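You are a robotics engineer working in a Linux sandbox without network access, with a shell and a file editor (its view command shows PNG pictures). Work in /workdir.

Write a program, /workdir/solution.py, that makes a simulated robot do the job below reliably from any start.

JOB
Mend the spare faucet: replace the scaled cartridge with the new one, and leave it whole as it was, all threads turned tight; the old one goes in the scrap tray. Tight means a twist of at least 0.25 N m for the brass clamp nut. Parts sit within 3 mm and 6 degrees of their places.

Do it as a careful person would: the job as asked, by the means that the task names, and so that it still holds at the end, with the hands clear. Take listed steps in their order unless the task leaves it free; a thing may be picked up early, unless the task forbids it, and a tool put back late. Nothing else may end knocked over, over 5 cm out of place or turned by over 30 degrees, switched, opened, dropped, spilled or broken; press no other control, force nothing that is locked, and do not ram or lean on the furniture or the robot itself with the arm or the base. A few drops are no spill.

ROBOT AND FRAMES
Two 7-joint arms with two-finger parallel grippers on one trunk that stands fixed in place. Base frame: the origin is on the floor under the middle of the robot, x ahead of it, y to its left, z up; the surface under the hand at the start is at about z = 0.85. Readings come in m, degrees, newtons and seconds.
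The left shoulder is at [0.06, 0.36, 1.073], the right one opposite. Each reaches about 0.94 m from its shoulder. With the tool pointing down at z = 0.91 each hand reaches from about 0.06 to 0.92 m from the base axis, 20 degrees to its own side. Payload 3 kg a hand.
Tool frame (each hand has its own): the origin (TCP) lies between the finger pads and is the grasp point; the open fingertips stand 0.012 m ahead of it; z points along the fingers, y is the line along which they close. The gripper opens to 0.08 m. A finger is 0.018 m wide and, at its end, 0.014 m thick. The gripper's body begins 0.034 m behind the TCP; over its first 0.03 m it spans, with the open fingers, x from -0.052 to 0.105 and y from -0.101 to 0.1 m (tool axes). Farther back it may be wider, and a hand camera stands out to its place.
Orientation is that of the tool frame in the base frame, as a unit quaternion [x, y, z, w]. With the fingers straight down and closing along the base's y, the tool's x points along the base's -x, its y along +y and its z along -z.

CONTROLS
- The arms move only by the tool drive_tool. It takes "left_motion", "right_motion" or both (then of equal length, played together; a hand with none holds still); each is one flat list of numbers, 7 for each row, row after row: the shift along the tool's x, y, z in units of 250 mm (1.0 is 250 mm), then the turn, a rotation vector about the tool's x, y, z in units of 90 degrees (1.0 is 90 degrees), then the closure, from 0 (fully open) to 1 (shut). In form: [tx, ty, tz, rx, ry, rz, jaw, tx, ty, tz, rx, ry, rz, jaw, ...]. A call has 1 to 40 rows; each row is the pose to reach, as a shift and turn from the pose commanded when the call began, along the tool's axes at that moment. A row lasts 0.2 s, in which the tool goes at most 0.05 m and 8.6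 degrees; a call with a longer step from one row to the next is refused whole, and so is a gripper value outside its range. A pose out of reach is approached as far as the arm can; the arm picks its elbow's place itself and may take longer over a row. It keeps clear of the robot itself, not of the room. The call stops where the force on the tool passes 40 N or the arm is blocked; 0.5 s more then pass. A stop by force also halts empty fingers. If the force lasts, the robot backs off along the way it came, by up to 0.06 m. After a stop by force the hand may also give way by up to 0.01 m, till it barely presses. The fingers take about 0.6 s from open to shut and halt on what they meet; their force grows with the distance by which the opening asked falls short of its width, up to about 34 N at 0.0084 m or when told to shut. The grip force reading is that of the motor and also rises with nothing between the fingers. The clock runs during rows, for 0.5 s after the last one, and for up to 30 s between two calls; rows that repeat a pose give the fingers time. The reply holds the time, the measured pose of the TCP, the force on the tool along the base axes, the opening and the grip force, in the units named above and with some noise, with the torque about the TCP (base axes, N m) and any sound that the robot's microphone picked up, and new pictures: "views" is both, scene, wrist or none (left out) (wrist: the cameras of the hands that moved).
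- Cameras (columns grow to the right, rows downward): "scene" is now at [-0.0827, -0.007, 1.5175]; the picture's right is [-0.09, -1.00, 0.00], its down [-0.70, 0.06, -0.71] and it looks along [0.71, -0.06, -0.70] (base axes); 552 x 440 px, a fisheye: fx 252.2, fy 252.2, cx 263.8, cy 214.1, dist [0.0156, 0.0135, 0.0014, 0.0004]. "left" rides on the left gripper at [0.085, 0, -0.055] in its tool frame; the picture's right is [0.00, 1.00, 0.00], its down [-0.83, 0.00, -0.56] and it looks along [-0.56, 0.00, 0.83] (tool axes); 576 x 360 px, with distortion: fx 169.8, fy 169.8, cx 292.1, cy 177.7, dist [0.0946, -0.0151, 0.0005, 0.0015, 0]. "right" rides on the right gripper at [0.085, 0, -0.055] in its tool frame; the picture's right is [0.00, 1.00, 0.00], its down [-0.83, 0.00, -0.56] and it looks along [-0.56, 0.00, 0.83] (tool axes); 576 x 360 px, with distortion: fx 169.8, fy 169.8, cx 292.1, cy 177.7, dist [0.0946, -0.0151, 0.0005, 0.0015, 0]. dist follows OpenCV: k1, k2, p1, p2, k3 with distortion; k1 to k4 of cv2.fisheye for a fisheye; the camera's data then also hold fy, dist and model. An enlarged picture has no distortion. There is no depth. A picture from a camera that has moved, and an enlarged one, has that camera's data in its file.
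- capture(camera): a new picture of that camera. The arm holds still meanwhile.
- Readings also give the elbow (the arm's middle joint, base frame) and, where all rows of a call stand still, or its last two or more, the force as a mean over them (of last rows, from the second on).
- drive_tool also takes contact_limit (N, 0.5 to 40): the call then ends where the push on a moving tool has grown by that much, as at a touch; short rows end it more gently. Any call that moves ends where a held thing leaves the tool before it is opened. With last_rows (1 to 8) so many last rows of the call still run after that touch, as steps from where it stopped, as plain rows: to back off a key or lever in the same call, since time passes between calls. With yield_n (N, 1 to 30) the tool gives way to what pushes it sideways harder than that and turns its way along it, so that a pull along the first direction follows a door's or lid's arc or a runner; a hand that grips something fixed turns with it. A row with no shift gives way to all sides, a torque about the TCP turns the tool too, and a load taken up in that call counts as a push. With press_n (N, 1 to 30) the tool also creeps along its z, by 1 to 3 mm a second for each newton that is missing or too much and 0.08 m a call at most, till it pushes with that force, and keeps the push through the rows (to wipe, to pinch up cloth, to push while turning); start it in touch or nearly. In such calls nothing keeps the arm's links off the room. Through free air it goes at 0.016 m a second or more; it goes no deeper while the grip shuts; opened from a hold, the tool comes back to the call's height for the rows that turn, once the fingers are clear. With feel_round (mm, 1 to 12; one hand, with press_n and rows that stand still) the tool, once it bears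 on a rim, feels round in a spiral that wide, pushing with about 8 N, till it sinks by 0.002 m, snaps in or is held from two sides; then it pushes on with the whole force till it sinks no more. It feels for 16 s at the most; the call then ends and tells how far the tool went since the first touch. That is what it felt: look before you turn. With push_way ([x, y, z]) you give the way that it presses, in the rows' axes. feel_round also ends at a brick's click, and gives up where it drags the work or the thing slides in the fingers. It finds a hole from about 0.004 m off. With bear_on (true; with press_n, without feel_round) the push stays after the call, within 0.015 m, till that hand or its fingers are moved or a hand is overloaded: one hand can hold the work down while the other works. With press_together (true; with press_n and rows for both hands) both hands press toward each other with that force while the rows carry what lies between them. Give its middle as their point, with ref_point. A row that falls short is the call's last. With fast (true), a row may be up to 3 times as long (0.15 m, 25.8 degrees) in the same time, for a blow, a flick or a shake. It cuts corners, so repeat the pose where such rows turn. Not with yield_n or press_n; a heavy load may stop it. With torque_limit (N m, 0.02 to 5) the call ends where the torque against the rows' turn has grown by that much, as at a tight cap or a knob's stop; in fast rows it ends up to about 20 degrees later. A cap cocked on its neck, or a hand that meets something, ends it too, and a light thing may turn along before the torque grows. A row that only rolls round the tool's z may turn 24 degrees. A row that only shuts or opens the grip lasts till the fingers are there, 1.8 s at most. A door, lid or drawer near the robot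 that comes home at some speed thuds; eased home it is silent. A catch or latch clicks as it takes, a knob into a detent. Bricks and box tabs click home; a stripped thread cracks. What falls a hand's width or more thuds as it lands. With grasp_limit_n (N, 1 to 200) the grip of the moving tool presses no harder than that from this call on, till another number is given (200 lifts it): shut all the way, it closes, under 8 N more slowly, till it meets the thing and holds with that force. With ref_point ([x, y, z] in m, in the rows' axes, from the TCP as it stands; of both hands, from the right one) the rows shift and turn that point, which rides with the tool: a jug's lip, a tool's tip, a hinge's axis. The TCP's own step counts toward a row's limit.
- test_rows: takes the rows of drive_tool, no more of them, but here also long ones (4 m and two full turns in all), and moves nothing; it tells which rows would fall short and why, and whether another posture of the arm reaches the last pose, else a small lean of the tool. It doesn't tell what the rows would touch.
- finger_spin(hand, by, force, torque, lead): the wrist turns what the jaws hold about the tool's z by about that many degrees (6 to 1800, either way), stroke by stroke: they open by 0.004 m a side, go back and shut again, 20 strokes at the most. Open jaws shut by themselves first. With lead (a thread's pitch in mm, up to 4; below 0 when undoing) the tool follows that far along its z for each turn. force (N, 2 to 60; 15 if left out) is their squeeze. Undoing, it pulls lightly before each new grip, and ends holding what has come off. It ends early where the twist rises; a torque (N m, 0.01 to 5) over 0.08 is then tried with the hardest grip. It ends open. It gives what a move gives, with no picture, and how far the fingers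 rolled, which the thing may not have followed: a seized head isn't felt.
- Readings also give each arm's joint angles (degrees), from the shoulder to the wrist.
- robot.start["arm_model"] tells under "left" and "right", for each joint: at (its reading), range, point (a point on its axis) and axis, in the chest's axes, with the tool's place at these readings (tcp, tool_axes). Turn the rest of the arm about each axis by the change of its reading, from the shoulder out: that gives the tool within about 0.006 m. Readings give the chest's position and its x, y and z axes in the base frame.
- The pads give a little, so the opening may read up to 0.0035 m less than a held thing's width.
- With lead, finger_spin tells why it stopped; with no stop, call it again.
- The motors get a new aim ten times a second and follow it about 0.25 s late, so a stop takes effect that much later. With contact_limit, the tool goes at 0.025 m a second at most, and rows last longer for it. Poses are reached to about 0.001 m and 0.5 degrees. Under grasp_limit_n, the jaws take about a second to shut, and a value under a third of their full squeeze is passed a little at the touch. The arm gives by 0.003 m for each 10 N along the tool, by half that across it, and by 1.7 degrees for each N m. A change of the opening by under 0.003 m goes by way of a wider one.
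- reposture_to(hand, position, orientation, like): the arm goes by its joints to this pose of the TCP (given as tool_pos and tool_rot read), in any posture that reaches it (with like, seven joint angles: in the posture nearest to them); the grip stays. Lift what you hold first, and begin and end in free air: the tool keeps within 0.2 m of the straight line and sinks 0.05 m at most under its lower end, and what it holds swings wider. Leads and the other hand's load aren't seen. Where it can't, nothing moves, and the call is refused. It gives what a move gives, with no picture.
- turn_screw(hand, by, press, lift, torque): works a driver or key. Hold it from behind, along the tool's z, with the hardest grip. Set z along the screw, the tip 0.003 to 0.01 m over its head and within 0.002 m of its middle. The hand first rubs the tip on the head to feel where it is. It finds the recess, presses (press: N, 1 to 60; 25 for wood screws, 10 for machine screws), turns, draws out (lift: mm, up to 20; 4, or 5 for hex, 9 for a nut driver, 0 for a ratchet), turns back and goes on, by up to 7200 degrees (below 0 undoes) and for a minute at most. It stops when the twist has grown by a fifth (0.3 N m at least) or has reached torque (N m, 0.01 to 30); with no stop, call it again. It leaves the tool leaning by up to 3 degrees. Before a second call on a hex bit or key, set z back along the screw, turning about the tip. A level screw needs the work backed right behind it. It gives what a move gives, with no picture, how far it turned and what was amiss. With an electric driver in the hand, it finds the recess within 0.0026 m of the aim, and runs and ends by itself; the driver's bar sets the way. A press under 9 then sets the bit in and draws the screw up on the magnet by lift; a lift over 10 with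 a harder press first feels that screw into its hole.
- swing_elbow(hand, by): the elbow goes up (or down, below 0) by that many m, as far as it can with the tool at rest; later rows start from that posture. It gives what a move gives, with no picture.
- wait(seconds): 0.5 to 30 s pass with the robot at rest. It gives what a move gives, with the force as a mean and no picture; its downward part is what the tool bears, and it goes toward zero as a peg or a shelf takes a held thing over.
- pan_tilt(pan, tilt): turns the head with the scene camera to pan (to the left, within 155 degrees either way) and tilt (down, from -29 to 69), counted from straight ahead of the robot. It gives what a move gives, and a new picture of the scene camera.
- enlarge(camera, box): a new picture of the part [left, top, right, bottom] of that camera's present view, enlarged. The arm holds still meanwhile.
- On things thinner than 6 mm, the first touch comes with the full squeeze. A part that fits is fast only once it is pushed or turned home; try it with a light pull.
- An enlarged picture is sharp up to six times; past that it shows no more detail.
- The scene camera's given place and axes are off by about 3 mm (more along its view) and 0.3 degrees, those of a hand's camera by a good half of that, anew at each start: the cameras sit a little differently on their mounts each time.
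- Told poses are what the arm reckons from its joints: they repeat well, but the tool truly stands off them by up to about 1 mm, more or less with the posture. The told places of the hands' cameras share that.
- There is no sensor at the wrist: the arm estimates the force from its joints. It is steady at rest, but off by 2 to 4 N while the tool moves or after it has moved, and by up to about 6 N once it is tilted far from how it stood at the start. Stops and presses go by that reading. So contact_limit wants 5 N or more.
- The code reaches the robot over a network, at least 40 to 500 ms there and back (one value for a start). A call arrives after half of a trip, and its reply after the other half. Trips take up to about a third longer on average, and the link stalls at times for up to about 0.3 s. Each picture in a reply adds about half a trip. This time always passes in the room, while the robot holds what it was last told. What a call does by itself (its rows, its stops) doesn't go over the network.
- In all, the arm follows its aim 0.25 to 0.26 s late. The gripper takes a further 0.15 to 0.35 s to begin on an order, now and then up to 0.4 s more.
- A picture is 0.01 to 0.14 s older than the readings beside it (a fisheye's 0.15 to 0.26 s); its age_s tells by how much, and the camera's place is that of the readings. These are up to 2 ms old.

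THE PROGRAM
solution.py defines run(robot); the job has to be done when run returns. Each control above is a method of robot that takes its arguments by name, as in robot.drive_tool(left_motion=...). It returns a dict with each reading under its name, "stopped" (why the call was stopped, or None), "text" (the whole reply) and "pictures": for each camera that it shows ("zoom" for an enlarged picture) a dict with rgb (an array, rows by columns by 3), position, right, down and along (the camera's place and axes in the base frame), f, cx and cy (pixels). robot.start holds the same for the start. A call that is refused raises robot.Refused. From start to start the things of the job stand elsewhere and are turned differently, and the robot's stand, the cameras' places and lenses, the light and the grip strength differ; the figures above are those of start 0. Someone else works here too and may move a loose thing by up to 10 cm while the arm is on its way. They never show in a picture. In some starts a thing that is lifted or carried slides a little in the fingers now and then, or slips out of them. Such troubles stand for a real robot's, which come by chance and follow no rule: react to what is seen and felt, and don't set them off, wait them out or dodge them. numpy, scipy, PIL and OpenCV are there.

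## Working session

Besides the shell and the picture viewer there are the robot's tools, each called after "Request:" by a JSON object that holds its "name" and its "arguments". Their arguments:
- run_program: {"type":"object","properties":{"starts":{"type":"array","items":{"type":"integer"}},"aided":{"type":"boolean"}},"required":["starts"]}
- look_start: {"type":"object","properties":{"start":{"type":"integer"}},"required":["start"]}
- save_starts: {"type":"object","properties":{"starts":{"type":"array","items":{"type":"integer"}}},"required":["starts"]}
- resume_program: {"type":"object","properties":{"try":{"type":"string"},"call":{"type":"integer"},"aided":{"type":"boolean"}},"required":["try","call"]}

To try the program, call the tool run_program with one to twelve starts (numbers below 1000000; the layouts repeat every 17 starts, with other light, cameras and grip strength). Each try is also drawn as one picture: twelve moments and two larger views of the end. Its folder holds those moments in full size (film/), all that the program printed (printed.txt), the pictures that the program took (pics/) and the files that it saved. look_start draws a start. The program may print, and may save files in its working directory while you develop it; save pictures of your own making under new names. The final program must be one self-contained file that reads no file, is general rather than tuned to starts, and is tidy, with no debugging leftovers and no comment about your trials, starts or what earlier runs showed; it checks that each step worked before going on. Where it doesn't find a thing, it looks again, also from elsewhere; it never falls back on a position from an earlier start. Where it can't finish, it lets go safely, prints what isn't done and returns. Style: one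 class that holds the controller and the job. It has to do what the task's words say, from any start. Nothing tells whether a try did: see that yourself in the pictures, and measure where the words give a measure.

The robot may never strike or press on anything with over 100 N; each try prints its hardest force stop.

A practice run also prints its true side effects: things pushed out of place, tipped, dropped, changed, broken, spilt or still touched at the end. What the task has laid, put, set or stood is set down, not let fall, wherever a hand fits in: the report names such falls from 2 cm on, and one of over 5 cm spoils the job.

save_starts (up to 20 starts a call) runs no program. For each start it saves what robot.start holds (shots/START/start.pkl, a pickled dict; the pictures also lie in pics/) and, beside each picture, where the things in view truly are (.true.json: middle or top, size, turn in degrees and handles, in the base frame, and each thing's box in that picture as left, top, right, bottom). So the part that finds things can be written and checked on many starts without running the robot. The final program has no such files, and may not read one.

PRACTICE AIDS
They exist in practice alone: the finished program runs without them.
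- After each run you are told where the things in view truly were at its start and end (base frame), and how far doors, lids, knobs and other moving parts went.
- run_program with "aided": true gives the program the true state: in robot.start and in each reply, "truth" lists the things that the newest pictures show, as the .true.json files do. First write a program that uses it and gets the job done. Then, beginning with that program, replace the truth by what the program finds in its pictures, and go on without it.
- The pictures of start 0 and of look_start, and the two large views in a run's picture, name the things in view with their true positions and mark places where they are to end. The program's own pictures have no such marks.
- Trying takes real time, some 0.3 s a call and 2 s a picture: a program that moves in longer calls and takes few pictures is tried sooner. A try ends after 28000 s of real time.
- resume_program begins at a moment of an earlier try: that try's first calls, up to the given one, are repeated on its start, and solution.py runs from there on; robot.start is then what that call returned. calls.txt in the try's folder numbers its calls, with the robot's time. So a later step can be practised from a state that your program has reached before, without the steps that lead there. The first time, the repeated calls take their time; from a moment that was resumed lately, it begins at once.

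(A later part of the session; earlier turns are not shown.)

```bash
cd /workdir; sed -n 1,480p src/c_class.py
```

```text
def grasps(name, pose):
    """The grips and tool poses that may suit a loose part, each with the angle by which the fingers close askew."""
    usual = Grip(UP * PARTS[name].hold, PARTS[name].width, tip=UP, cost=50 * (name == LEVER and pose[0][2, 2] < -0.5))
    yaws = heading(pose[0][:, 0 if name == LEVER else 2]) + np.arange(0, 360, 15)
    for grip, yaw, bank in product([usual] + SPARE_GRIPS[name], yaws, (0, -14, 14, -28, 28)):
        across = turn(UP, yaw) @ turn(LEFT, bank) @ AHEAD
        wanted = across @ pose[0]
        square = unit(wanted * [1, 1, 0] if grip.squeeze is None else np.multiply(grip.squeeze, wanted @ grip.squeeze))
        skew = np.degrees(np.arccos(min(square @ wanted, 1)))
        skew += 40 * (name == LEVER and grip is usual and abs(square[0]) > 0.53) * abs(square[0])
        if skew > 46:
            continue
        if skew < 10:
            across, skew = pose[0] @ square, 0
        down = unit(across * across[2] - UP)
        level = np.c_[np.cross(across, down), across, down]
        for tilt in range(-50, 36, 10 if skew else 5):
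            yield grip, skew, (turn(across, -tilt) @ level, outward(pose, np.array(grip.point)) + UP * grip.rise)


def carrying(held, yaw, slant=0):
    """Tool orientation near a yaw at which a held part stands upright, or short of that by the slant."""
    return righting(pointing_down(yaw) @ held.pose[0][:, 2], slant) @ pointing_down(yaw)


class FaucetRepair:
    """Controller and job. A step that goes wrong raises RuntimeError and is taken up again from what is seen."""

    def __init__(self, robot):
        self.robot = robot
        self.readings = dict(robot.start)
        self.lenses = dict(robot.start["pictures"])
        self.casts = {camera: colour_cast(picture) for camera, picture in self.lenses.items()}
        self.mounts = {hand: chain(invert(self.tool(hand)), camera_pose(self.lenses[hand])) for hand in SIDE}
        self.mount_errors = {hand: np.zeros(3) for hand in SIDE}
        chest = np.transpose(robot.start["chest axes"]), np.array(robot.start["chest position"])
        self.shoulders = {hand: outward(chest, np.array(robot.start["arm_model"][hand]["point"][0])) for hand in SIDE}
        self.aims = {hand: self.tool(hand) for hand in SIDE}
        self.openings = {hand: WIDEST for hand in SIDE}
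        self.shapes = {name: build_shape(name) for name in SHAPES}
        self.mounted = []
        self.set_mounted([OLD, NUT, COVER, LEVER])
        self.places, self.last_seen, self.held = {}, {}, {}
        self.first_views = {}
        self.failed_grasps = []
        self.snapped = False
        self.convincing = PASSABLE
        self.room = np.zeros(GRID.shape[:2])
        self.front_edge = 0.0
        self.leaflet_gap = np.ones(GRID.shape[:2])

    # Moving

    def call(self, control, **arguments):
        reply = getattr(self.robot, control)(**arguments)
        self.readings.update(reply)
        self.snapped |= "heard: snap" in reply["text"]
        return reply

    def tool(self, hand):
        return (Rotation.from_quat(self.readings[f"{hand}_tool_rot"]).as_matrix(),
                np.array(self.readings[f"{hand}_tool_pos"], float))

    def rows(self, hand, poses):
        rows, previous = [], np.zeros(3)
        for pose in poses:
            rotation, shift = chain(invert(self.aims[hand]), pose)
            short_way = rotation_vector(rotation)
            previous = min(short_way, short_way - 360 * unit(short_way), key=lambda way: length(way - previous))
            rows += [*shift / 0.25, *previous / 90, 1 - self.openings[hand] / WIDEST]
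        return {f"{hand}_motion": [float(value) for value in rows]}

    def drive(self, hand, poses, **options):
        """Play poses row by row. True if a contact or torque limit ended the move."""
        for first in range(0, len(poses), 40):
            batch = poses[first:first + 40]
            stop = self.call("drive_tool", **self.rows(hand, batch), **options)["stopped"]
            rotation, position = self.tool(hand)
            short = length(batch[-1][1] - position) > 0.01
            if stop or short or "press_n" in options:
                self.aims[hand] = rotation, position
            elif length(rotation_vector(batch[-1][0].T @ rotation)) > 2:
                self.aims[hand] = rotation, batch[-1][1]
            else:
                self.aims[hand] = batch[-1]
            if hand in self.held and ("left the tool" in (stop or "") or self.readings[f"{hand}_width"] < 0.003):
                name = self.held.pop(hand).name
                self.last_seen[name] = position
                raise RuntimeError(f"the {name} slipped out of the fingers")
            if "press_n" in options or "asked" in (stop or ""):
                return True
            if stop or short:
                raise RuntimeError(stop or f"the {hand} hand fell short of its aim")
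        return False

    def wrist_yaw(self, hand, pose):
        """A pose's yaw, counted so that it does not wrap within the wrist's range, and its offset from mid-range."""
        middle = heading(pose[1] - self.shoulders[hand]) - 45 * SIDE[hand]
        offset = wrap(swing_and_yaw(pose[0])[1] - middle)
        return middle + offset, offset

    def line(self, hand, start, end, stride=0.04):
        """Poses along a straight move that turns the wrist the way its range allows."""
        swings = [swing_and_yaw(pose[0])[0] for pose in (start, end)]
        yaws = [self.wrist_yaw(hand, pose)[0] for pose in (start, end)]
        turning = abs(yaws[1] - yaws[0]) + length(swings[1] - swings[0])
        count = int(max(length(end[1] - start[1]) / stride, turning / 8.3)) + 1
        steps = np.linspace([*start[1], *swings[0], yaws[0]], [*end[1], *swings[1], yaws[1]], count + 1)[1:]
        return [(turn(step[3:6], 1) @ pointing_down(step[6]), step[:3]) for step in steps]

    def move(self, hand, pose, stride=0.04, **options):
        return self.drive(hand, self.line(hand, self.aims[hand], pose, stride), **options)

    def settle(self, hand, pose):
        """Move to a pose in free air, and once more if the readings show the tool off it."""
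        self.move(hand, pose, 0.015)
        if length(self.tool(hand)[1] - pose[1]) > 0.0012:
            self.drive(hand, [pose])
            self.aims[hand] = self.tool(hand)
            self.move(hand, pose)

    def roll(self, hand, degrees, rise=0.0, preload=0.0, **options):
        """Turn the downward hand anticlockwise on the spot while it rises."""
        rotation, position = self.aims[hand]
        shares = np.linspace(0, 1, int(abs(degrees) / 23) + 2)[1:]
        poses = [(rotation @ turn(UP, -degrees * share), position + UP * (preload + rise * share)) for share in shares]
        return self.drive(hand, [(rotation, position + UP * preload)] * (preload != 0) + poses, **options)

    def wrist_play(self, hand):
        """How far the downward hand can still turn clockwise (below zero) and anticlockwise."""
        limits = np.add(self.robot.start["arm_model"][hand]["range"][6], (18, -18))
        return np.sort(SIDE[hand] * (limits - self.readings[f"{hand}_joint angles"][6]))

    def set_opening(self, hand, width):
        self.openings[hand] = min(width, WIDEST)
        self.drive(hand, [self.aims[hand]])

    def pass_over(self, hand, pose):
        """Go to a pose, as low as is safe over whatever stands in between."""
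        steps = [self.aims[hand]] + self.line(hand, self.aims[hand], pose, 0.03)
        lifts = np.pad([self.lift_needed(hand, step) for step in steps], 1)
        route = steps[:1] + [raised(step, lifts[i:i + 3].max()) for i, step in enumerate(steps)] + [pose]
        self.drive(hand, [row for start, end in zip(route, route[1:]) for row in self.line(hand, start, end)])

    def rest(self, hand):
        if length(self.aims[hand][1] - REST[hand]) > 0.02:
            self.pass_over(hand, (pointing_down(-45 * SIDE[hand]), np.array(REST[hand])))

    def travel(self, hand, pose):
        """Go to a pose with the other arm out of the way; an empty arm that has got twisted is straightened first."""
        self.rest(OTHER[hand])
        if hand not in self.held and np.abs(self.readings[f"{hand}_joint angles"])[[2, 4]].max() > 55:
            self.rest(hand)
            self.call("reposture_to", hand=hand, position=self.readings[f"{hand}_tool_pos"],
                      orientation=self.readings[f"{hand}_tool_rot"], like=self.robot.start[f"{hand}_joint angles"])
            self.aims[hand] = self.tool(hand)
        self.pass_over(hand, pose)

    def back_off(self, hand):
        self.move(hand, withdrawn(self.aims[hand], STANDOFF), 0.018)

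    # Planning

    def set_mounted(self, names):
        self.mounted = names
        self.shapes[BODY] = build_shape(BODY, *names)

    def home(self, name):
        return raised(self.places[BODY], PARTS[name].home)

    def wrist(self, hand, pose):
        """Where the wrist lies on the tool's axis, and the offset from there to the end of the forearm."""
        centre = withdrawn(pose, 0.207)[1]
        return centre, 0.088 * unit(np.cross(pose[0][:, 2], np.cross(self.shoulders[hand] - centre, pose[0][:, 2])))

    def reaches(self, hand, pose):
        """Whether an arm gets to a pose without flipping its wrist or coming near the other arm."""
        centre, offset = self.wrist(hand, pose)
        pointing_away = pose[0][:, 2] @ unit((pose[1] - self.shoulders[hand]) * [1, 1, 0])
        return (0.27 < length(centre + offset - self.shoulders[hand]) < 0.7 and pointing_away < 0.5
                and SIDE[hand] * centre[1] > -0.28 and length((centre - self.shoulders[OTHER[hand]])[:2]) > 0.36
                and abs(self.wrist_yaw(hand, pose)[1]) < 148)

    def hand_points(self, hand, pose, opening=None, loaded=True):
        """Points on the gripper and on what it holds."""
        finger = FINGER + LEFT * (opening or max(self.openings[hand], self.readings[f"{hand}_width"])) / 2
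        points = [finger, finger * [1, -1, 1], HAND]
        if loaded and hand in self.held:
            points.append(outward(self.held[hand].pose, self.shapes[self.held[hand].name].points[::3]))
        return outward(pose, np.vstack(points))

    def clearance(self, hand, pose, opening=None, ignore=None):
        """Least distance of the hand, its load and its wrist from the things whose places are known."""
        points = self.hand_points(hand, pose, opening)
        centre, offset = self.wrist(hand, pose)
        joints = np.array([centre + turn(pose[0][:, 2], angle) @ offset for angle in (-40, 0, 40)]
                          + [centre, withdrawn(pose, 0.14)[1]])
        radii = np.r_[np.zeros(len(points)), np.full(len(joints), 0.06)]
        points = np.vstack([points, joints])
        gaps = [distance_to(self.shapes[name], place, points) for name, place in self.places.items() if name != ignore]
        gaps.append(LEAFLET_FACE @ [on_grid(self.leaflet_gap, points), points[:, 2] - COUNTER] + (points[:, 2] > 1.18))
        return (np.min(gaps, axis=0) - radii).min()

    def lift_needed(self, hand, pose):
        """How far over a pose the hand and its load pass clear of everything on the counter."""
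        least = max(COUNTER + HEADROOM - self.hand_points(hand, pose)[:, 2].min(), 0)
        lift = max(COUNTER + 0.3 - pose[1][2], 0)
        while lift > least and (gap := self.clearance(hand, raised(pose, lift)) - 0.018) > 0.002:
            lift = max(lift - gap, least)
        return lift

    def lowest_fit(self, hand, pose, opening, floor, beyond):
        """By how much a pose has to be raised for the fingers to clear a floor, and the gripper what lies beyond."""
        heights = self.hand_points(hand, pose, opening, loaded=False)[:, 2]
        return max(0, floor + 0.003 - heights[:2 * len(FINGER)].min(), beyond + 0.005 - heights[2 * len(FINGER):].min())

    def clutter(self, hand, pose, opening):
        """How deep the gripper dips to the height of plates and the like where the counter is not bare."""
        points = self.hand_points(hand, pose, opening, loaded=False)
        dips = np.maximum(COUNTER + 0.026 - points[:, 2], 0) * (on_grid(self.room, points) == 0)
        return dips[2 * len(FINGER):].max() + 0.05 * dips.max()

    def try_grasp(self, name, hand, grip, skew, tool, spare):
        """A grasp worked out against the part and all that stands round it; None if it does not fit."""
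        shape, pose = self.shapes[name], self.places[name]
        surface = outward(pose, shape.surface)
        floor = max(surface[:, 2].min(), COUNTER if on_grid(self.room, tool[1]) else DEEPEST)
        lift = self.lowest_fit(hand, tool, grip.width + spare, floor, np.clip(floor, COUNTER, COUNTER + 0.008))
        tool = raised(tool, lift)
        x, y, z = inward(tool, surface).T
        width = 2 * abs(y[(abs(x) < 0.0105) & (z < 0.013)]).max(initial=grip.width / 2)
        opening = min(width + spare, WIDEST)
        if (lift > 0.011 or width > (WIDEST - 0.009 if skew else grip.width + 0.003)
                or distance_to(shape, pose, outward(tool, HAND)).min() < 0.004):
            return None
        gap = 1
        for way in (tool, withdrawn(tool, STANDOFF / 2), withdrawn(tool, STANDOFF),
                    raised(withdrawn(tool, STANDOFF), 0.05)):
            gap = min(gap, self.clearance(hand, way, opening, name) - 0.002 * (hand == "right"))
            if gap < 0.002 or not self.reaches(hand, way):
                return None
        if any(self.clearance(hand, tool, closing, name) < 0 for closing in np.arange(grip.width, opening, 0.006)):
            return None
        failures = sum(length(tool[1] - other[1]) < 0.012 and abs(tool[0][:, 1] @ other[0][:, 1]) > 0.95
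                       for other in self.failed_grasps)
        risk = (4000 * max(0.012 - gap, 0) + 3000 * self.clutter(hand, tool, opening) + 1000 * (0.02 - spare)
                + 15000 * max(lift - 0.007, 0) + 0.02 * abs(self.wrist_yaw(hand, tool)[1]) + 150 * failures)
        slant = next(self.slants(hand, Record(name=name, pose=chain(invert(tool), pose)), opening)) * (name != OLD)
        return Record(cost=risk + slant ** 1.5 / 9, hand=hand, tool=tool, opening=opening,
                      width=None if skew else grip.width)

    def plan_grasp(self, name, hands):
        """How to take a loose part so that it can be stood upright soonest; None if no hand gets at it."""
        rotation, options = self.places[name][0], []
        for grip, skew, tool in grasps(name, self.places[name]):
            tip = (UP if grip.tip is None or name == OLD or skew else rotation @ grip.tip) @ tool[0]
            upending = np.degrees(np.arctan2(-tip[0], -tip[2]))
            cost = (max(grip.cost, 250 * (skew > 0)) + 2 * skew + 0.3 * lean(-tool[0][:, 2])
                    + max(upending - 35, -55 - upending, 0) / 2 + abs(upending) / 2
                    + 8 * (name == LEVER) * length(tool[0][:, 1] - rotation[:, 1]) ** 0.5)
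            options += [(cost + 40 * rank, hand, grip, skew, tool, spare)
                        for rank, hand in enumerate(hands) for spare in (0.02, 0.012)]
        best = None
        for cost, *option in sorted(options, key=itemgetter(0)):
            if best and cost > best.cost:
                break
            plan = self.try_grasp(name, *option)
            if plan and (best is None or cost + plan.cost < best.cost):
                best = plan
                best.cost += cost
        return best

    def way_out(self, hand):
        """The pose a little way off from which the hand and its load can rise most freely."""
        rotation, position = self.aims[hand]

        def freedom(shift):
            steps = [shift / 2] + [shift + UP * height for height in np.arange(0, 0.1, 0.015)]
            return min(0.004, *(self.clearance(hand, (rotation, position + step)) for step in steps))

        asides = [way * out + UP * up for out, up in ((0.015, 0.025), (0.04, 0.012)) for way in circle(8)]
        return rotation, position + max([UP * 0.03] + asides * bool(position[2] < COUNTER + 0.09), key=freedom)

    def backwards(self, hand):
        """Whether the hand holds the lever upright, but with its handle toward the camera."""
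        rotation = self.held[hand].pose[0]
        return self.held[hand].name == LEVER and rotation[0, 0] > 0 and lean(-rotation[:, 2]) < 30

    def standing(self, held, spot, yaw, slant=0):
        """Tool pose at which a held part touches a level surface with its axis over the spot."""
        rotation = carrying(held, yaw, slant)
        pose = chain((rotation, np.zeros(3)), held.pose)
        lowest = outward(pose, self.shapes[held.name].points)[:, 2].min()
        return rotation, spot - outward(pose, UP * PARTS[held.name].hold) * [1, 1, 0] - UP * lowest

    def slants(self, hand, held, opening):
        """The slants, least first, at which a held part meets a level surface before the gripper does."""
        for slant in PARTS[held.name].slants + LYING:
            tool = self.standing(held, np.zeros(3), 0, slant)
            if slant == LYING[-1] or not self.lowest_fit(hand, tool, opening, -0.0025, -0.0015):
                yield slant

    def handiest_yaw(self, hand, spot, slant):
        """The yaw at which to let the held part go; a lying one is turned so that the left hand can lean over it."""
        held, present = self.held[hand], swing_and_yaw(self.aims[hand][0])[1]
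        if slant not in LYING:
            return present + 180 * self.backwards(hand)
        tip = carrying(held, 0, slant) @ held.pose[0][:, 0 if held.name == LEVER else 2]
        to_shoulder = (self.shoulders["left"] - spot)[:2]
        middle, aside = heading(to_shoulder) - heading(tip), np.interp(length(to_shoulder), (0.36, 0.66), (130, 60))
        return max(middle - aside, middle + aside, key=lambda yaw: abs(wrap(yaw - present)))

    def plan_set_down(self, hand, spots, on_counter=True):
        """The least slant and the first of the spots, with a yaw, at which the held part can be let go; else None."""
        held, opening = self.held[hand], self.readings[f"{hand}_width"] + 0.022
        for slant, margin, spot in product(self.slants(hand, held, opening), (0.016, 0.006), spots):
            wanted = self.handiest_yaw(hand, spot, slant)
            for yaw in sorted(range(0, 360, 20), key=lambda yaw: abs(wrap(yaw - wanted))):
                tool = self.standing(held, spot, yaw, slant)
                if not all(self.reaches(hand, way) for way in (tool, raised(tool, 0.1), withdrawn(tool, STANDOFF))):
                    continue
                points = self.hand_points(hand, tool, opening)
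                if on_counter and on_grid(self.room, points[points[:, 2] < COUNTER + 0.026]).min() < margin / 2:
                    continue
                if all(self.clearance(hand, way, opening) > margin
                       for way in (tool, raised(tool, 0.04), raised(tool, 0.08), withdrawn(tool, STANDOFF))):
                    return spot, yaw, slant
        return None

    def free_spots(self, hands, goal, wanted):
        """Spots of bare counter that the hands reach; first those near the goal that have the room wanted."""
        room = np.minimum(self.room, 0.65 * (GRID[..., 0] - self.front_edge))
        for name in set(self.places) & set(PARTS):
            room = np.minimum(room, distance_to(self.shapes[name], self.places[name], GRID + UP * 0.02) - 0.015)
        usable = ((room > 0.026) & (GRID[..., 0] < self.places[BODY][1][0]))[::3, ::3]
        spots, room = GRID[::3, ::3][usable], room[::3, ::3][usable]
        order = np.argsort(length(spots - goal) - 6 * np.minimum(room, wanted))
        return [spot for spot in spots[order] if all(0.36 < length((spot - self.shoulders[hand])[:2]) < 0.73
                                                     for hand in hands)][:150]

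    def viewpoints(self, hand, target):
        """Clear tool poses from which the hand's camera sees a point, the closest first."""
        around = target + 0.025 * circle(6)
        present = swing_and_yaw(self.aims[hand][0])[1]
        for (distance, tilt), step in product(((0.175, 0), (0.22, 0), (0.3, 0), (0.28, 20)), range(1, 13)):
            rotation = pointing_down(present + 30 * (step // 2) * (-1) ** step, tilt)
            eye = target - distance * rotation @ self.mounts[hand][0][:, 2]
            tool = rotation, eye - rotation @ self.mounts[hand][1]
            faucet = self.places[BODY]
            if (self.reaches(hand, tool) and self.clearance(hand, tool, WIDEST) > 0.02
                    and exposed(self.shapes[BODY], inward(faucet, around), inward(faucet, eye)).mean() > 0.6):
                yield tool

    # Seeing

    def look(self, camera, target, half):
        """An enlarged view that takes in half (m) to each side of a point."""
        lens = self.lenses[camera]
        seen = inward(chain(self.tool(camera), self.mounts[camera]) if camera in SIDE else camera_pose(lens), target)
        angles = np.arctan2(seen[:2], seen[2]) + np.arctan(half / length(seen)) * np.array([[-1], [1]])
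        corners = (lens["cx"], lens["cy"]) + lens["f"] * np.tan(angles.clip(-1.2, 1.2))
        box = corners.clip(0, lens["rgb"].shape[1::-1]).astype(int).ravel().tolist()
        picture = self.call("enlarge", camera=camera, box=box)["pictures"]["zoom"]
        if camera not in SIDE:
            return make_view(picture, camera_pose(picture)[1], self.casts[camera])
        tool = chain(camera_pose(picture), invert(self.mounts[camera]))
        edge = self.readings[f"{camera}_width"] / 2
        blocks = [((0, side * (edge + y), z), size) for side in (-1, 1)
                  for y, z, size in ((0.007, 0, (0.011, 0.009, 0.013)), (0.018, -0.024, (0.013, 0.012, 0.012)))]
        gripper = Record(drums=[], bars=[((np.eye(3), np.array(middle)), np.array(size))
                                         for middle, size in blocks + [((0, 0, -0.07), (0.021, 0.1, 0.036))]])
        view = make_view(picture, camera_pose(picture)[1] + tool[0] @ self.mount_errors[camera], self.casts[camera],
                         [(gripper, tool)])
        view.tool = tool
        return view

    def overview(self, lookout):
        """The counter as the head and, from above, the left hand see it."""
        self.openings["left"] = WIDEST
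        self.travel("left", (pointing_down(0, -15), np.array(lookout)))
        middle = np.array([0.57, (lookout[1] + LOOKOUTS[0][1]) / 2, COUNTER])
        way = unit(middle - self.lenses["scene"]["position"])
        self.lenses.update(self.call("pan_tilt", pan=round(heading(way)), tilt=round(lean(way) - 90))["pictures"])
        views = [self.look("scene", middle, 0.44), self.look("left", [lookout[0] + 0.03, lookout[1], COUNTER], 0.34)]
        self.first_views.setdefault(lookout, views)
        return views

    def find_faucet(self):
        """Locate the faucet on its stand, and map the bare counter and the leaflet round it."""
        for lookout in LOOKOUTS:
            head, above = self.overview(lookout)
            for middle, yaw in dark_slabs(head):
                tool = pointing_down(0), middle + [-0.06, 0, 0.28]
                if not self.reaches("left", tool):
                    continue
                self.travel("left", tool)
                view = self.look("left", middle + UP * 0.09, 0.12)
                turns = [turn(UP, yaw + flip + step) for flip in (0, 180) for step in (-6, -3, 0, 3, 6)]
                offset = np.multiply(SHAPES[BODY]["bars"][0][0], [0.001, 0.001, 0])
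                mark, pose = search([view], self.shapes[BODY], [(way, middle - way @ offset) for way in turns],
                                    0.04, (0.01, 0.01, 0.003, 0, 0, 5), pitch=0.003)
                if mark > PASSABLE:
                    self.places[BODY] = pose[0], np.r_[pose[1][:2], COUNTER]
                    self.room = room_within(bare_counter(head) & bare_counter(above))
                    self.front_edge = GRID[self.room > 0][:, 0].min(initial=pose[1][0])
                    self.leaflet_gap = gap_to_leaflet(head, pose[1][0] + 0.05)
                    return
        raise RuntimeError("the faucet is not to be seen")

    def find_tray(self, hands=tuple(SIDE)):
        """Locate the scrap tray from above, searching the counter for it if it is not where it was."""
        sightings = (red_tray(view, 0.02) for lookout in LOOKOUTS for view in self.overview(lookout))
        for guesses in ([self.places.pop(TRAY, None)], sightings):
            for _, middle in filter(None, guesses):
                for hand in hands:
                    way = unit((middle - self.shoulders[hand]) * [1, 1, 0])
                    tool = pointing_down(heading(way)), middle - 0.05 * way + UP * 0.2
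                    if not self.reaches(hand, tool):
                        continue
                    self.openings[hand] = WIDEST
                    self.travel(hand, tool)
                    pose = red_tray(self.look(hand, middle, 0.15), 0.024)
                    if pose:
                        self.places[TRAY] = pose
                        return
        raise RuntimeError("the scrap tray is not to be seen")

    def calibrate(self):
        """Find how far the left camera sits off its told place, and how well it sees, from all round the faucet."""
        top = self.home(LEVER)[1] + UP * 0.02
        spout = heading(self.places[BODY][0][:, 0])
        self.travel("left", (pointing_down(spout), top + UP * STANDOFF))
        views = [self.look("left", top, 0.042)]
        for end in (0, 1):
            self.roll("left", self.wrist_play("left")[end] + (20, -20)[end])
            views.append(self.look("left", top, 0.042))
        self.face(spout)
        self.move("left", (pointing_down(spout), top + UP * 0.005), 0.02)
        views.append(self.look("left", top - UP * 0.01, 0.042))
        self.back_off("left")
        for radius in (0.014, 0.002):
            poses = [raised(self.places[BODY], height) for height in (-0.004, 0, 0.004)]
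            fits = [search([view], self.shapes[BODY], poses, radius, (0.005, 0.005, 0.005, 0, 0, 4)) for view in views]
            rows, gaps = [], []
            for view, (_, pose) in zip(views, fits):
                ray = unit(top - view.eye)
                trust = np.eye(3) - 0.7 * np.outer(ray, ray)
                rows.append(trust @ np.c_[AHEAD, LEFT, -view.tool[0]])
                gaps.append(trust @ (pose[1] - self.places[BODY][1]))
            rows, gaps = np.vstack(rows), np.concatenate(gaps)
            change = np.linalg.lstsq(rows, gaps, rcond=None)[0]
            self.places[BODY] = fits[0][1][0], self.places[BODY][1] + np.r_[change[:2], 0]
            self.mount_errors["left"] += change[2:]
            for view in views:
                view.eye = view.eye + view.tool[0] @ change[2:]
        marks = [mark for mark, _ in fits]
        if min(marks) < PASSABLE or abs(rows @ change - gaps).max() > 0.001:
            self.mount_errors["left"][:] = 0
            raise RuntimeError("the views of the faucet do not agree")
        self.convincing = np.clip(0.66 * np.median(marks), PASSABLE, 0.5)

    def face(self, yaw):
        """Roll the left hand on the spot to a yaw."""
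        aim = self.aims["left"]
        self.roll("left", self.wrist_yaw("left", (pointing_down(yaw), aim[1]))[0] - self.wrist_yaw("left", aim)[0])

    def fit_faucet(self, views, shape):
        return search(views, shape, [self.places[BODY]], 0.012, (0.005, 0.005, 0, 0, 0, 4), tries=3)

    def inspect(self, name):
        """Look at the top of the faucet from two sides: the named part's pose if it sits straight on it, else None."""
        below = [other for other in self.mounted if other != name]
        beneath, shape = build_shape(BODY, *below), self.shapes[name]
        for _ in range(2):
            spout = heading(self.places[BODY][0][:, 0])
            target = self.home(name)[1] + UP * PARTS[name].hold
            self.openings["left"] = WIDEST
            self.travel("left", (pointing_down(spout), target + UP * (STANDOFF + 0.01)))
            views = [self.look("left", target, 0.045)]
```

```bash
cd /workdir; sed -n 481,960p src/c_class.py
```

```text
            self.face(spout - 100 * np.sign(self.wrist_yaw("left", self.aims["left"])[1]))
            views.append(self.look("left", target, 0.045))
            self.face(spout)
            fits = [self.fit_faucet(views, stack) for stack in (beneath, build_shape(BODY, *below, name))]
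            whole, faucet = max(fits, key=itemgetter(0))
            if whole > self.convincing:
                turned = [(turn(UP, yaw) @ faucet[0], faucet[1]) for yaw in range(-30, 31, 2)]
                self.places[BODY] = search(views, beneath, turned, 0, (0, 0, 0, 0, 0, 3))[1]
            for view in views:
                view.screens.append((beneath, self.places[BODY]))
            home = self.home(name)
            poses = [(turn(UP, yaw) @ home[0], home[1] + UP * height) for height in np.arange(0, 0.036, 0.0025)
                     for yaw in (range(-30, 31, 6) if name == LEVER else [0])]
            mark, pose = search(views, shape, poses, 0.006, (0.003, 0.003, 0.003, 5, 5, 5 * (name == LEVER)))
            if mark < self.convincing + 0.1:
                centred = home[0], home[1] - home[0] @ (PARTS[name].middle * [1, 1, 0])
                askew = hunt(views, name, shape, centred, 180, disc(0.036, 0.006, np.arange(-0.012, 0.055, 0.006)))
                mark, pose = askew if askew[0] > mark + 0.05 else (mark, pose)
            if max(whole, mark) > self.convincing:
                straight = (mark > self.convincing and lean(pose[0][:, 2]) < 8
                            and length((pose[1] - home[1])[:2]) < 0.004
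                            and (name != LEVER or pose[0][:, 0] @ home[0][:, 0] > 0.8))
                self.set_mounted(below + [name] if straight else below)
                if mark > self.convincing and not straight:
                    self.places[name] = pose
                return pose if straight else None
            self.find_faucet()
        raise RuntimeError("the top of the faucet does not look as it should")

    def in_hand(self, hand):
        """Measure how the held part sits between the fingers. False if the picture does not tell."""
        held, shape = self.held[hand], self.shapes[self.held[hand].name]
        view = self.look(hand, outward(chain(self.tool(hand), held.pose), UP * PARTS[held.name].hold), 0.042)
        expected = chain(view.tool, held.pose)
        mark, pose = search([view], shape, [expected], 0.005, (0.004, 0.004, 0.002, 1, 1 + 7 * (held.name == LEVER), 8),
                            view.tool[0][:, [0, 2, 1]], levels=(-0.003, 0, 0.003))
        if mark < self.convincing + 0.1:
            slid = hunt([view], held.name, shape, expected, 36, disc(0.018, 0.006, np.arange(-3, 3) * 0.006))
            mark, pose = slid if slid[0] > max(mark, self.convincing) + 0.08 else (mark, pose)
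        if mark > self.convincing:
            held.pose = chain(invert(view.tool), pose)
        return mark > self.convincing

    def forget(self, name):
        """Give up a loose part's known place, and keep it only as a hint where to look."""
        place = self.places.pop(name)
        self.last_seen[name] = outward(place, PARTS[name].middle)
        return place

    def screens(self):
        return [(self.shapes[name], place) for name, place in self.places.items()]

    def confirm(self, hand, name):
        """Check from where the hand is that a loose part lies at its known place, and correct that place."""
        known = self.forget(name)
        view = self.look(hand, self.last_seen[name], 0.048)
        view.screens += self.screens()
        poses = [(turn(UP, yaw) @ known[0], known[1]) for yaw in (-6, 0, 6)]
        mark, pose = search([view], self.shapes[name], poses, 0.014,
                            (0.005, 0.005, 0.003 * (hand == "right"), 1, 1, 6))
        if mark > self.convincing - 0.1:
            self.places[name] = pose
        return name in self.places

    def examine(self, name, spot):
        """Look closely round a spot from two sides for a part that may lie any way up; gives (agreement, pose)."""
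        target = np.r_[spot[:2], COUNTER + 0.024]
        for hand in SIDE:
            tools = list(self.viewpoints(hand, target))
            seconds = [tool for most in (0.1, 0.6) for tool in tools if tool[0][:, 1] @ tools[0][0][:, 1] < most]
            if not seconds:
                continue
            self.openings[hand], views = WIDEST, []
            for tool in (tools[0], seconds[0]):
                self.travel(hand, tool)
                views.append(self.look(hand, target, 0.07))
            for other in set(self.places) & set(PARTS):
                if (length(outward(self.places[other], PARTS[other].middle) - target) < 0.06
                        and search(views, self.shapes[other], [self.places[other]], 0.002, ANY_WAY)[0] < PASSABLE):
                    self.forget(other)
            for view in views:
                view.screens += self.screens()
            return hunt(views, name, self.shapes[name], (np.eye(3), target - PARTS[name].middle), 180,
                        disc(0.045, 0.006, np.arange(-4, 6) * 0.006))
        return 0, None

    def suspects(self, name, lookout):
        """Spots where the part's colour shows, or where the counter has changed since it was first seen."""
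        evidence = 0
        for view, first in zip(self.overview(lookout), self.first_views[lookout]):
            now, shown = seen_from_above(view, view.tones, 0.018)
            change = now - seen_from_above(first, first.tones, 0.018)[0]
            signs = np.clip(length((change - np.median(change[shown], axis=0)) * [1, 2]) / 0.15 - 0.5, 0, 1)
            if PARTS[name].colour != PLAIN:
                signs = 0.3 * signs + 2 * seen_from_above(view, view.colours == PARTS[name].colour, 0.018)[0]
            for other in set(self.places) & set(PARTS):
                shown &= distance_to(self.shapes[other], self.places[other], GRID + UP * 0.018) > 0.022
            for height in np.arange(0.1, 0.18, 0.01):
                ray = unit(self.places[BODY][1] + UP * height - view.eye)
                shown &= length(np.cross(GRID + UP * 0.018 - view.eye, ray)) > 0.03
            evidence = evidence + cv2.GaussianBlur((signs * shown).astype(np.float32), (0, 0), 3.5)
        behind, beside, _ = np.moveaxis(GRID - self.places[BODY][1], -1, 0)
        workplace = (behind > -0.38) & (behind < 0.15) & (beside > -0.55) & (beside < 0.3 - 0.6 * behind)
        return peaks(evidence * workplace * (self.leaflet_gap > -0.02), 0.15, 0.05, 4)

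    def find(self, name):
        """Find a loose part, wherever on the counter it has got to."""
        sightings, tried = [(0, None)], []
        for lookout in LOOKOUTS:
            for spot in self.suspects(name, lookout) + [self.last_seen.get(name)] * (name in self.last_seen):
                fresh = all(length((spot - other)[:2]) > 0.03 for other in tried)
                if fresh and sightings[-1][0] < self.convincing + 0.08:
                    tried.append(spot)
                    sightings.append(self.examine(name, spot))
            mark, pose = max(sightings, key=itemgetter(0))
            if mark > self.convincing + (0.03 if lookout != LOOKOUTS[-1] else -0.08):
                self.places[name] = pose
                return
        raise RuntimeError(f"the {name} is nowhere to be seen")

    def neighbours(self, name):
        """The loose parts still to be fitted that lie near another, the nearest first."""
        gaps = {other: length(self.places[other][1] - self.places[name][1])
                for other in set(self.places) - {name, OLD, BODY, TRAY}}
        return sorted((other for other in gaps if gaps[other] < 0.14), key=gaps.get)

    def locate(self, name):
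        """Find a loose part unless its place is known, and then the parts that it may have knocked aside."""
        known = set(self.places)
        if name not in known:
            self.find(name)
            for other in self.neighbours(name) if self.failed_grasps else []:
                self.forget(other)
        for other in known - set(self.places):
            self.find(other)

    # Handling

    def grip(self, hand, name, pose, width):
        """Close on a part at a pose and check by the opening that it is held; a skewed grip has no set width."""
        opening = self.openings[hand]
        self.set_opening(hand, 0)
        least, most = (width - 0.004, width + 0.003) if width else (0.004, opening - 0.004)
        if not least < self.readings[f"{hand}_width"] < most:
            self.set_opening(hand, opening)
            raise RuntimeError(f"the fingers did not close on the {name}")
        self.held[hand] = Record(name=name, width=width, pose=chain(invert(self.tool(hand)), pose))

    def release(self, hand):
        """Open the fingers a little; gives the pose in which the part was left."""
        pose = chain(self.tool(hand), self.held.pop(hand).pose)
        self.set_opening(hand, self.readings[f"{hand}_width"] + 0.018)
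        return pose

    def approach(self, hand, tool):
        """Bring the open fingers round a part, ready to stop at a touch."""
        self.settle(hand, withdrawn(tool, 0.04))
        if self.move(hand, tool, 0.004, contact_limit=8) and length(self.tool(hand)[1] - tool[1]) > 0.003:
            raise RuntimeError("the fingers met something on their way in")

    def make_room(self, name, hands):
        """Move a part that keeps the hands from another to a free spot."""
        for other in self.neighbours(name):
            place = self.places.pop(other)
            in_the_way = self.plan_grasp(name, hands) is not None
            self.places[other] = place
            if in_the_way and self.plan_grasp(other, ["left"]):
                self.set_down(self.pick(other, ["left"]))
                self.locate(other)
                return

    def pick(self, name, hands):
        """Take a loose part up with the first of the hands that suits; gives that hand."""
        self.locate(name)
        plan, planned = self.plan_grasp(name, hands), self.places[name]
        if plan is None:
            self.make_room(name, hands)
            self.places.pop(name, None)
            raise RuntimeError(f"no hand could get at the {name}")
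        hand, tool = plan.hand, plan.tool
        self.openings[hand] = plan.opening
        self.travel(hand, withdrawn(tool, STANDOFF))
        if not self.confirm(hand, name):
            raise RuntimeError(f"the {name} is no longer where it was")
        pose = self.places.pop(name)
        change = chain(pose, invert(planned))
        position = np.r_[outward(change, tool[1])[:2], tool[1][2]]
        self.failed_grasps.append(tool)
        self.approach(hand, (turn(UP, heading(change[0][:, 0])) @ tool[0], position))
        self.grip(hand, name, pose, plan.width)
        if self.move(hand, self.way_out(hand), 0.005, contact_limit=12):
            self.move(hand, (self.aims[hand][0], position), 0.005, contact_limit=12)
            self.release(hand)
            raise RuntimeError(f"the {name} is caught on something")
        self.failed_grasps.clear()
        self.in_hand(hand)
        return hand

    def lower(self, hand, spot, yaw, slant):
        """Set the held part on a spot by touch and let go; one that was set upright is checked to have stayed there."""
        name = self.held[hand].name
        self.travel(hand, raised(self.standing(self.held[hand], spot, yaw, slant), HEADROOM))
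        measured = self.in_hand(hand)
        tool = self.standing(self.held[hand], spot, yaw, slant)
        if measured and self.move(hand, raised(tool, 0.014), 0.005, contact_limit=10):
            self.room = np.minimum(self.room, length(GRID - spot) - 0.03).clip(0)
            raise RuntimeError(f"something is in the way of the {name}")
        fingers = self.hand_points(hand, tool, loaded=False)[:, 2].min() - spot[2]
        if not self.move(hand, raised(tool, -0.012 - fingers), 0.002, contact_limit=5):
            raise RuntimeError(f"the {name} did not touch down")
        self.places[name] = self.release(hand)
        self.back_off(hand)
        if slant:
            self.forget(name)
        else:
            self.confirm(hand, name)

    def set_down(self, hand, next_hand="left"):
        """Put the held part on bare counter within reach of the next hand, as near upright as the grip allows."""
        held = self.held[hand]
        spots = self.free_spots({hand, next_hand}, self.places[BODY if next_hand == "left" else TRAY][1],
                                0.045 if lean(-held.pose[0][:, 2]) < 20 else 0.08)
        plan = self.plan_set_down(hand, spots)
        if plan is None:
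            raise RuntimeError(f"there is no room to set the {held.name} down")
        self.lower(hand, *plan)

    def let_go(self, hand):
        """Lower the held part straight down until it bears on something, and leave it there."""
        name, depth = self.held[hand].name, self.hand_points(hand, self.aims[hand])[:, 2].min() - DEEPEST
        if self.move(hand, raised(self.aims[hand], -depth - 0.005), 0.002, contact_limit=6):
            self.last_seen[name] = self.release(hand)[1]
            self.back_off(hand)

    def fetch(self, name):
        """Get a part into the left hand, gripped from above: off the faucet, or by way of the counter if need be."""
        seated = None if name in self.places else self.inspect(name)
        if seated:
            return self.pull_off(name, seated)
        for _ in range(6):
            hand = self.pick(name, ["left", "right"])
            held = self.held[hand]
            square = held.width == PARTS[name].width and lean(-held.pose[0][:, 2]) < 15
            if hand == "left" and square and not self.backwards(hand):
                return
            self.set_down(hand)
        raise RuntimeError(f"the {name} cannot be brought upright")

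    def pull_off(self, name, seated):
        """Grip the part on top of the faucet and draw it off, undoing its thread if it has one."""
        part = PARTS[name]
        yaw = heading((seated if name == LEVER else self.places[BODY])[0][:, 0])
        self.openings["left"] = part.width + 0.02
        self.approach("left", (pointing_down(yaw), outward(seated, UP * part.hold)))
        if name == NUT:
            self.unscrew(seated)
        else:
            self.grip("left", name, seated, part.width)
            if self.move("left", raised(self.aims["left"], 0.012), 0.003, contact_limit=14):
                self.release("left")
                raise RuntimeError(f"the {name} does not come off")
        self.set_mounted(self.mounted[:-1])
        self.move("left", (self.aims["left"][0], self.home(NEW)[1] + UP * (0.085 + part.hold)), 0.012)
        self.in_hand("left")

    def regrip_nut(self, height, end):
        """With open fingers, roll to one end of the wrist's range and grip the nut at a height over its seat."""
        nut = raised(self.home(NUT), height)
        self.roll("left", self.wrist_play("left")[end])
        self.settle("left", (pointing_down(swing_and_yaw(self.aims["left"][0])[1]), nut[1] + UP * PARTS[NUT].hold))
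        self.grip("left", NUT, nut, PARTS[NUT].width)

    def unscrew(self, seated):
        """Undo the nut stroke by stroke under a light pull; ends holding it just clear of its thread."""
        height = max(seated[1][2] - self.home(NUT)[1][2], 0)
        for _ in range(10):
            self.regrip_nut(height, 0)
            stroke = self.wrist_play("left")[1]
            self.roll("left", stroke, THREAD_PITCH * stroke / 360, preload=0.0012,
                      torque_limit=0.45 if height > 0.001 else 1.2)
            height += THREAD_PITCH * (stroke - self.wrist_play("left")[1]) / 360 * (height < THREAD_LENGTH)
            if height > THREAD_LENGTH - 0.0004 and not self.move("left", raised(self.aims["left"], 0.012), 0.002,
                                                                 contact_limit=8):
                return
            self.release("left")
        raise RuntimeError("the clamp nut does not come off its thread")

    def insert(self, name):
        """Lower the held part onto the faucet and push it home; the nut is left on the mouth of its thread."""
        rest = THREAD_LENGTH * (name == NUT)
        for _ in range(3):
            yaw = heading(self.places[BODY][0][:, 0])
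            top = self.home(name)[1] + UP * PARTS[name].entry
            self.travel("left", self.standing(self.held["left"], top + UP * 0.05, yaw))
            mark, faucet = self.fit_faucet([self.look("left", top - UP * 0.008, 0.042)], self.shapes[BODY])
            if mark < self.convincing:
                self.set_down("left")
                self.find_faucet()
                raise RuntimeError("the faucet was not where it had been")
            self.places[BODY] = faucet
            if not self.in_hand("left"):
                raise RuntimeError(f"the {name} is not seen between the fingers")
            held = self.held["left"].pose
            rotation = carrying(self.held["left"], yaw)
            if name == LEVER:
                rotation = turn(UP, heading(faucet[0][:, 0]) - heading(rotation @ held[0][:, 0])) @ rotation
            tool = rotation, self.home(name)[1] + UP * rest - rotation @ held[1]
            self.settle("left", raised(tool, PARTS[name].entry - rest + 0.008))
            self.snapped = False
            self.move("left", raised(tool, -0.003), 0.002, contact_limit=6)
            if self.tool("left")[1][2] > tool[1][2] + 0.007:
                self.drive("left", [self.aims["left"]], press_n=10, feel_round=3)
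            if self.tool("left")[1][2] < tool[1][2] + 0.007:
                if name != NUT:
                    self.push(tool[1][2])
                if name in (NEW, NUT) or self.snapped:
                    self.release("left")
                    self.set_mounted(self.mounted + [name])
                    return
            self.move("left", raised(self.aims["left"], 0.05), 0.012)
        raise RuntimeError(f"the {name} does not go on")

    def push(self, level):
        """Press the held part down to just beyond a height of the tool, then ease off."""
        self.move("left", raised(self.aims["left"], level - 0.004 - self.aims["left"][1][2]), 0.0015, contact_limit=14)
        self.move("left", raised(self.aims["left"], self.tool("left")[1][2] - self.aims["left"][1][2]))

    def tighten(self, slack):
        """Turn the held nut on in short steps; gives the greatest twist read, less what the free hand reads."""
        twists = []
        while len(twists) < 8 and max(twists, default=0) < TIGHT + 1.5 * TWIST_MARGIN:
            self.roll("left", -4)
            twists.append(self.readings["left_ft_torque"][2] - slack)
        return max(twists)

    def screw_down(self):
        """Run the nut down its thread stroke by stroke until it seats and takes more than the twist asked for."""
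        height, slacks = THREAD_LENGTH, []
        for _ in range(10):
            slacks.append(self.readings["left_ft_torque"][2])
            self.regrip_nut(height, 1)
            stroke = self.wrist_play("left")[0] + 30
            sink, before = min(-THREAD_PITCH * stroke / 360, height), self.wrist_play("left")[1]
            seated = self.roll("left", stroke, -sink, preload=-0.001, torque_limit=0.3)
            height = max(height - THREAD_PITCH * (self.wrist_play("left")[1] - before) / 360, 0)
            twist = self.tighten(np.mean(slacks)) if seated and height < THREAD_PITCH else 0
            self.release("left")
            if twist > TIGHT + TWIST_MARGIN:
                print(f"The clamp nut took a twist of {twist:.2f} N m.")
                return
        raise RuntimeError("the clamp nut does not get tight")

    def in_tray(self, name):
        self.locate(name)
        middle = inward(self.places[TRAY], outward(self.places[name], PARTS[name].middle))
        return (abs(middle) < (0.07, 0.05, 0.04)).all()

    def plan_tray(self, hand):
        spots = outward(self.places[TRAY], np.array(sorted(lattice((-45, 45), (-30, 30), (4, 4)), key=length)))
        return self.plan_set_down(hand, spots, on_counter=False)

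    def free_hands(self, put_away):
        """After trouble: get clear of the work and put away whatever is still held."""
        for hand in SIDE:
            if hand in self.held and self.held[hand].name in self.mounted:
                self.release(hand)
            if self.lift_needed(hand, self.aims[hand]) > 0.02:
                clear = self.way_out(hand) if hand in self.held else withdrawn(self.aims[hand], STANDOFF)
                if self.reaches(hand, clear):
                    self.move(hand, clear, 0.012)
            if hand in self.held:
                put_away(hand)

    # The job: each step gives True once the pictures show that it is done.

    def survey(self, name):
        """Find the faucet, the tray and the spare, and stand the spare up while the counter is still clear."""
        if not self.mount_errors["left"].any():
            self.find_faucet()
            self.calibrate()
            for lookout in LOOKOUTS[1:]:
                self.overview(lookout)
        if TRAY not in self.places:
            self.find_tray()
        self.locate(name)
        if lean(self.places[name][0][:, 2]) < 15:
            return True
        self.set_down(self.pick(name, ["left", "right"]))
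        return False

    def take_off(self, name):
        self.fetch(name)
        self.set_down("left")
        self.locate(name)
        return True

    def scrap(self, name):
        """Set the part down in the tray, passing it over the counter to the hand that reaches there."""
        self.find_tray()
        hands = sorted(SIDE, key=lambda side: length(self.shoulders[side] - self.places[TRAY][1]))
        hand, seated = "left", None if name in self.places else self.inspect(name)
        if seated:
            self.pull_off(name, seated)
        elif self.in_tray(name) and not self.plan_grasp(name, hands):
            return True
        else:
            hand = self.pick(name, hands)
        plan = self.plan_tray(hand)
        if plan is None:
            self.set_down(hand, OTHER[hand])
            return False
        self.lower(hand, *plan)
        self.find_tray([hand, OTHER[hand]])
        return self.in_tray(name)

    def is_home(self, name):
        pose = self.inspect(name)
        if pose is None:
            return False
        rotation, shift = chain(invert(self.home(name)), pose)
        return length(shift) < 0.002 and length(rotation_vector(rotation) * [1, 1, name == LEVER]) < 4

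    def put_on(self, name):
        self.fetch(name)
        self.insert(name)
        if name == NUT:
            self.screw_down()
        self.back_off("left")
        return self.is_home(name)

    def persist(self, step, name):
        """Repeat a step until it is done, clearing the hands after each mishap."""
        for _ in range(12):
            try:
                if step(name):
                    return
            except RuntimeError as trouble:
                print(f"{trouble}; taking the step up again")
                self.recover()
        raise RuntimeError("too many attempts")

    def recover(self):
        for put_away in (self.set_down, self.set_down, self.set_down, self.let_go):
            try:
                self.free_hands(put_away)
            except RuntimeError as trouble:
                print(trouble)
            if not self.held:
                return
        raise RuntimeError("the hands cannot be freed")

    def run(self):
        steps = [("find", self.survey, NEW)]
        steps += [("take off", self.take_off, name) for name in (LEVER, COVER, NUT)]
        steps += [("scrap", self.scrap, OLD)]
        steps += [("fit", self.put_on, name) for name in (NEW, NUT, COVER, LEVER)]
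        try:
            while steps:
                self.persist(*steps[0][1:])
                steps.pop(0)
        except Exception as trouble:
            print(f"Stopped: {trouble}. Not done: " + ", ".join(f"{verb} the {name}" for verb, _, name in steps))
        try:
            self.recover()
            for hand in SIDE:
                self.rest(hand)
        except (RuntimeError, self.robot.Refused) as trouble:
            print(f"The hands are not clear: {trouble}")
        if not steps:
            print("The faucet is mended.")


def run(robot):
    FaucetRepair(robot).run()
```

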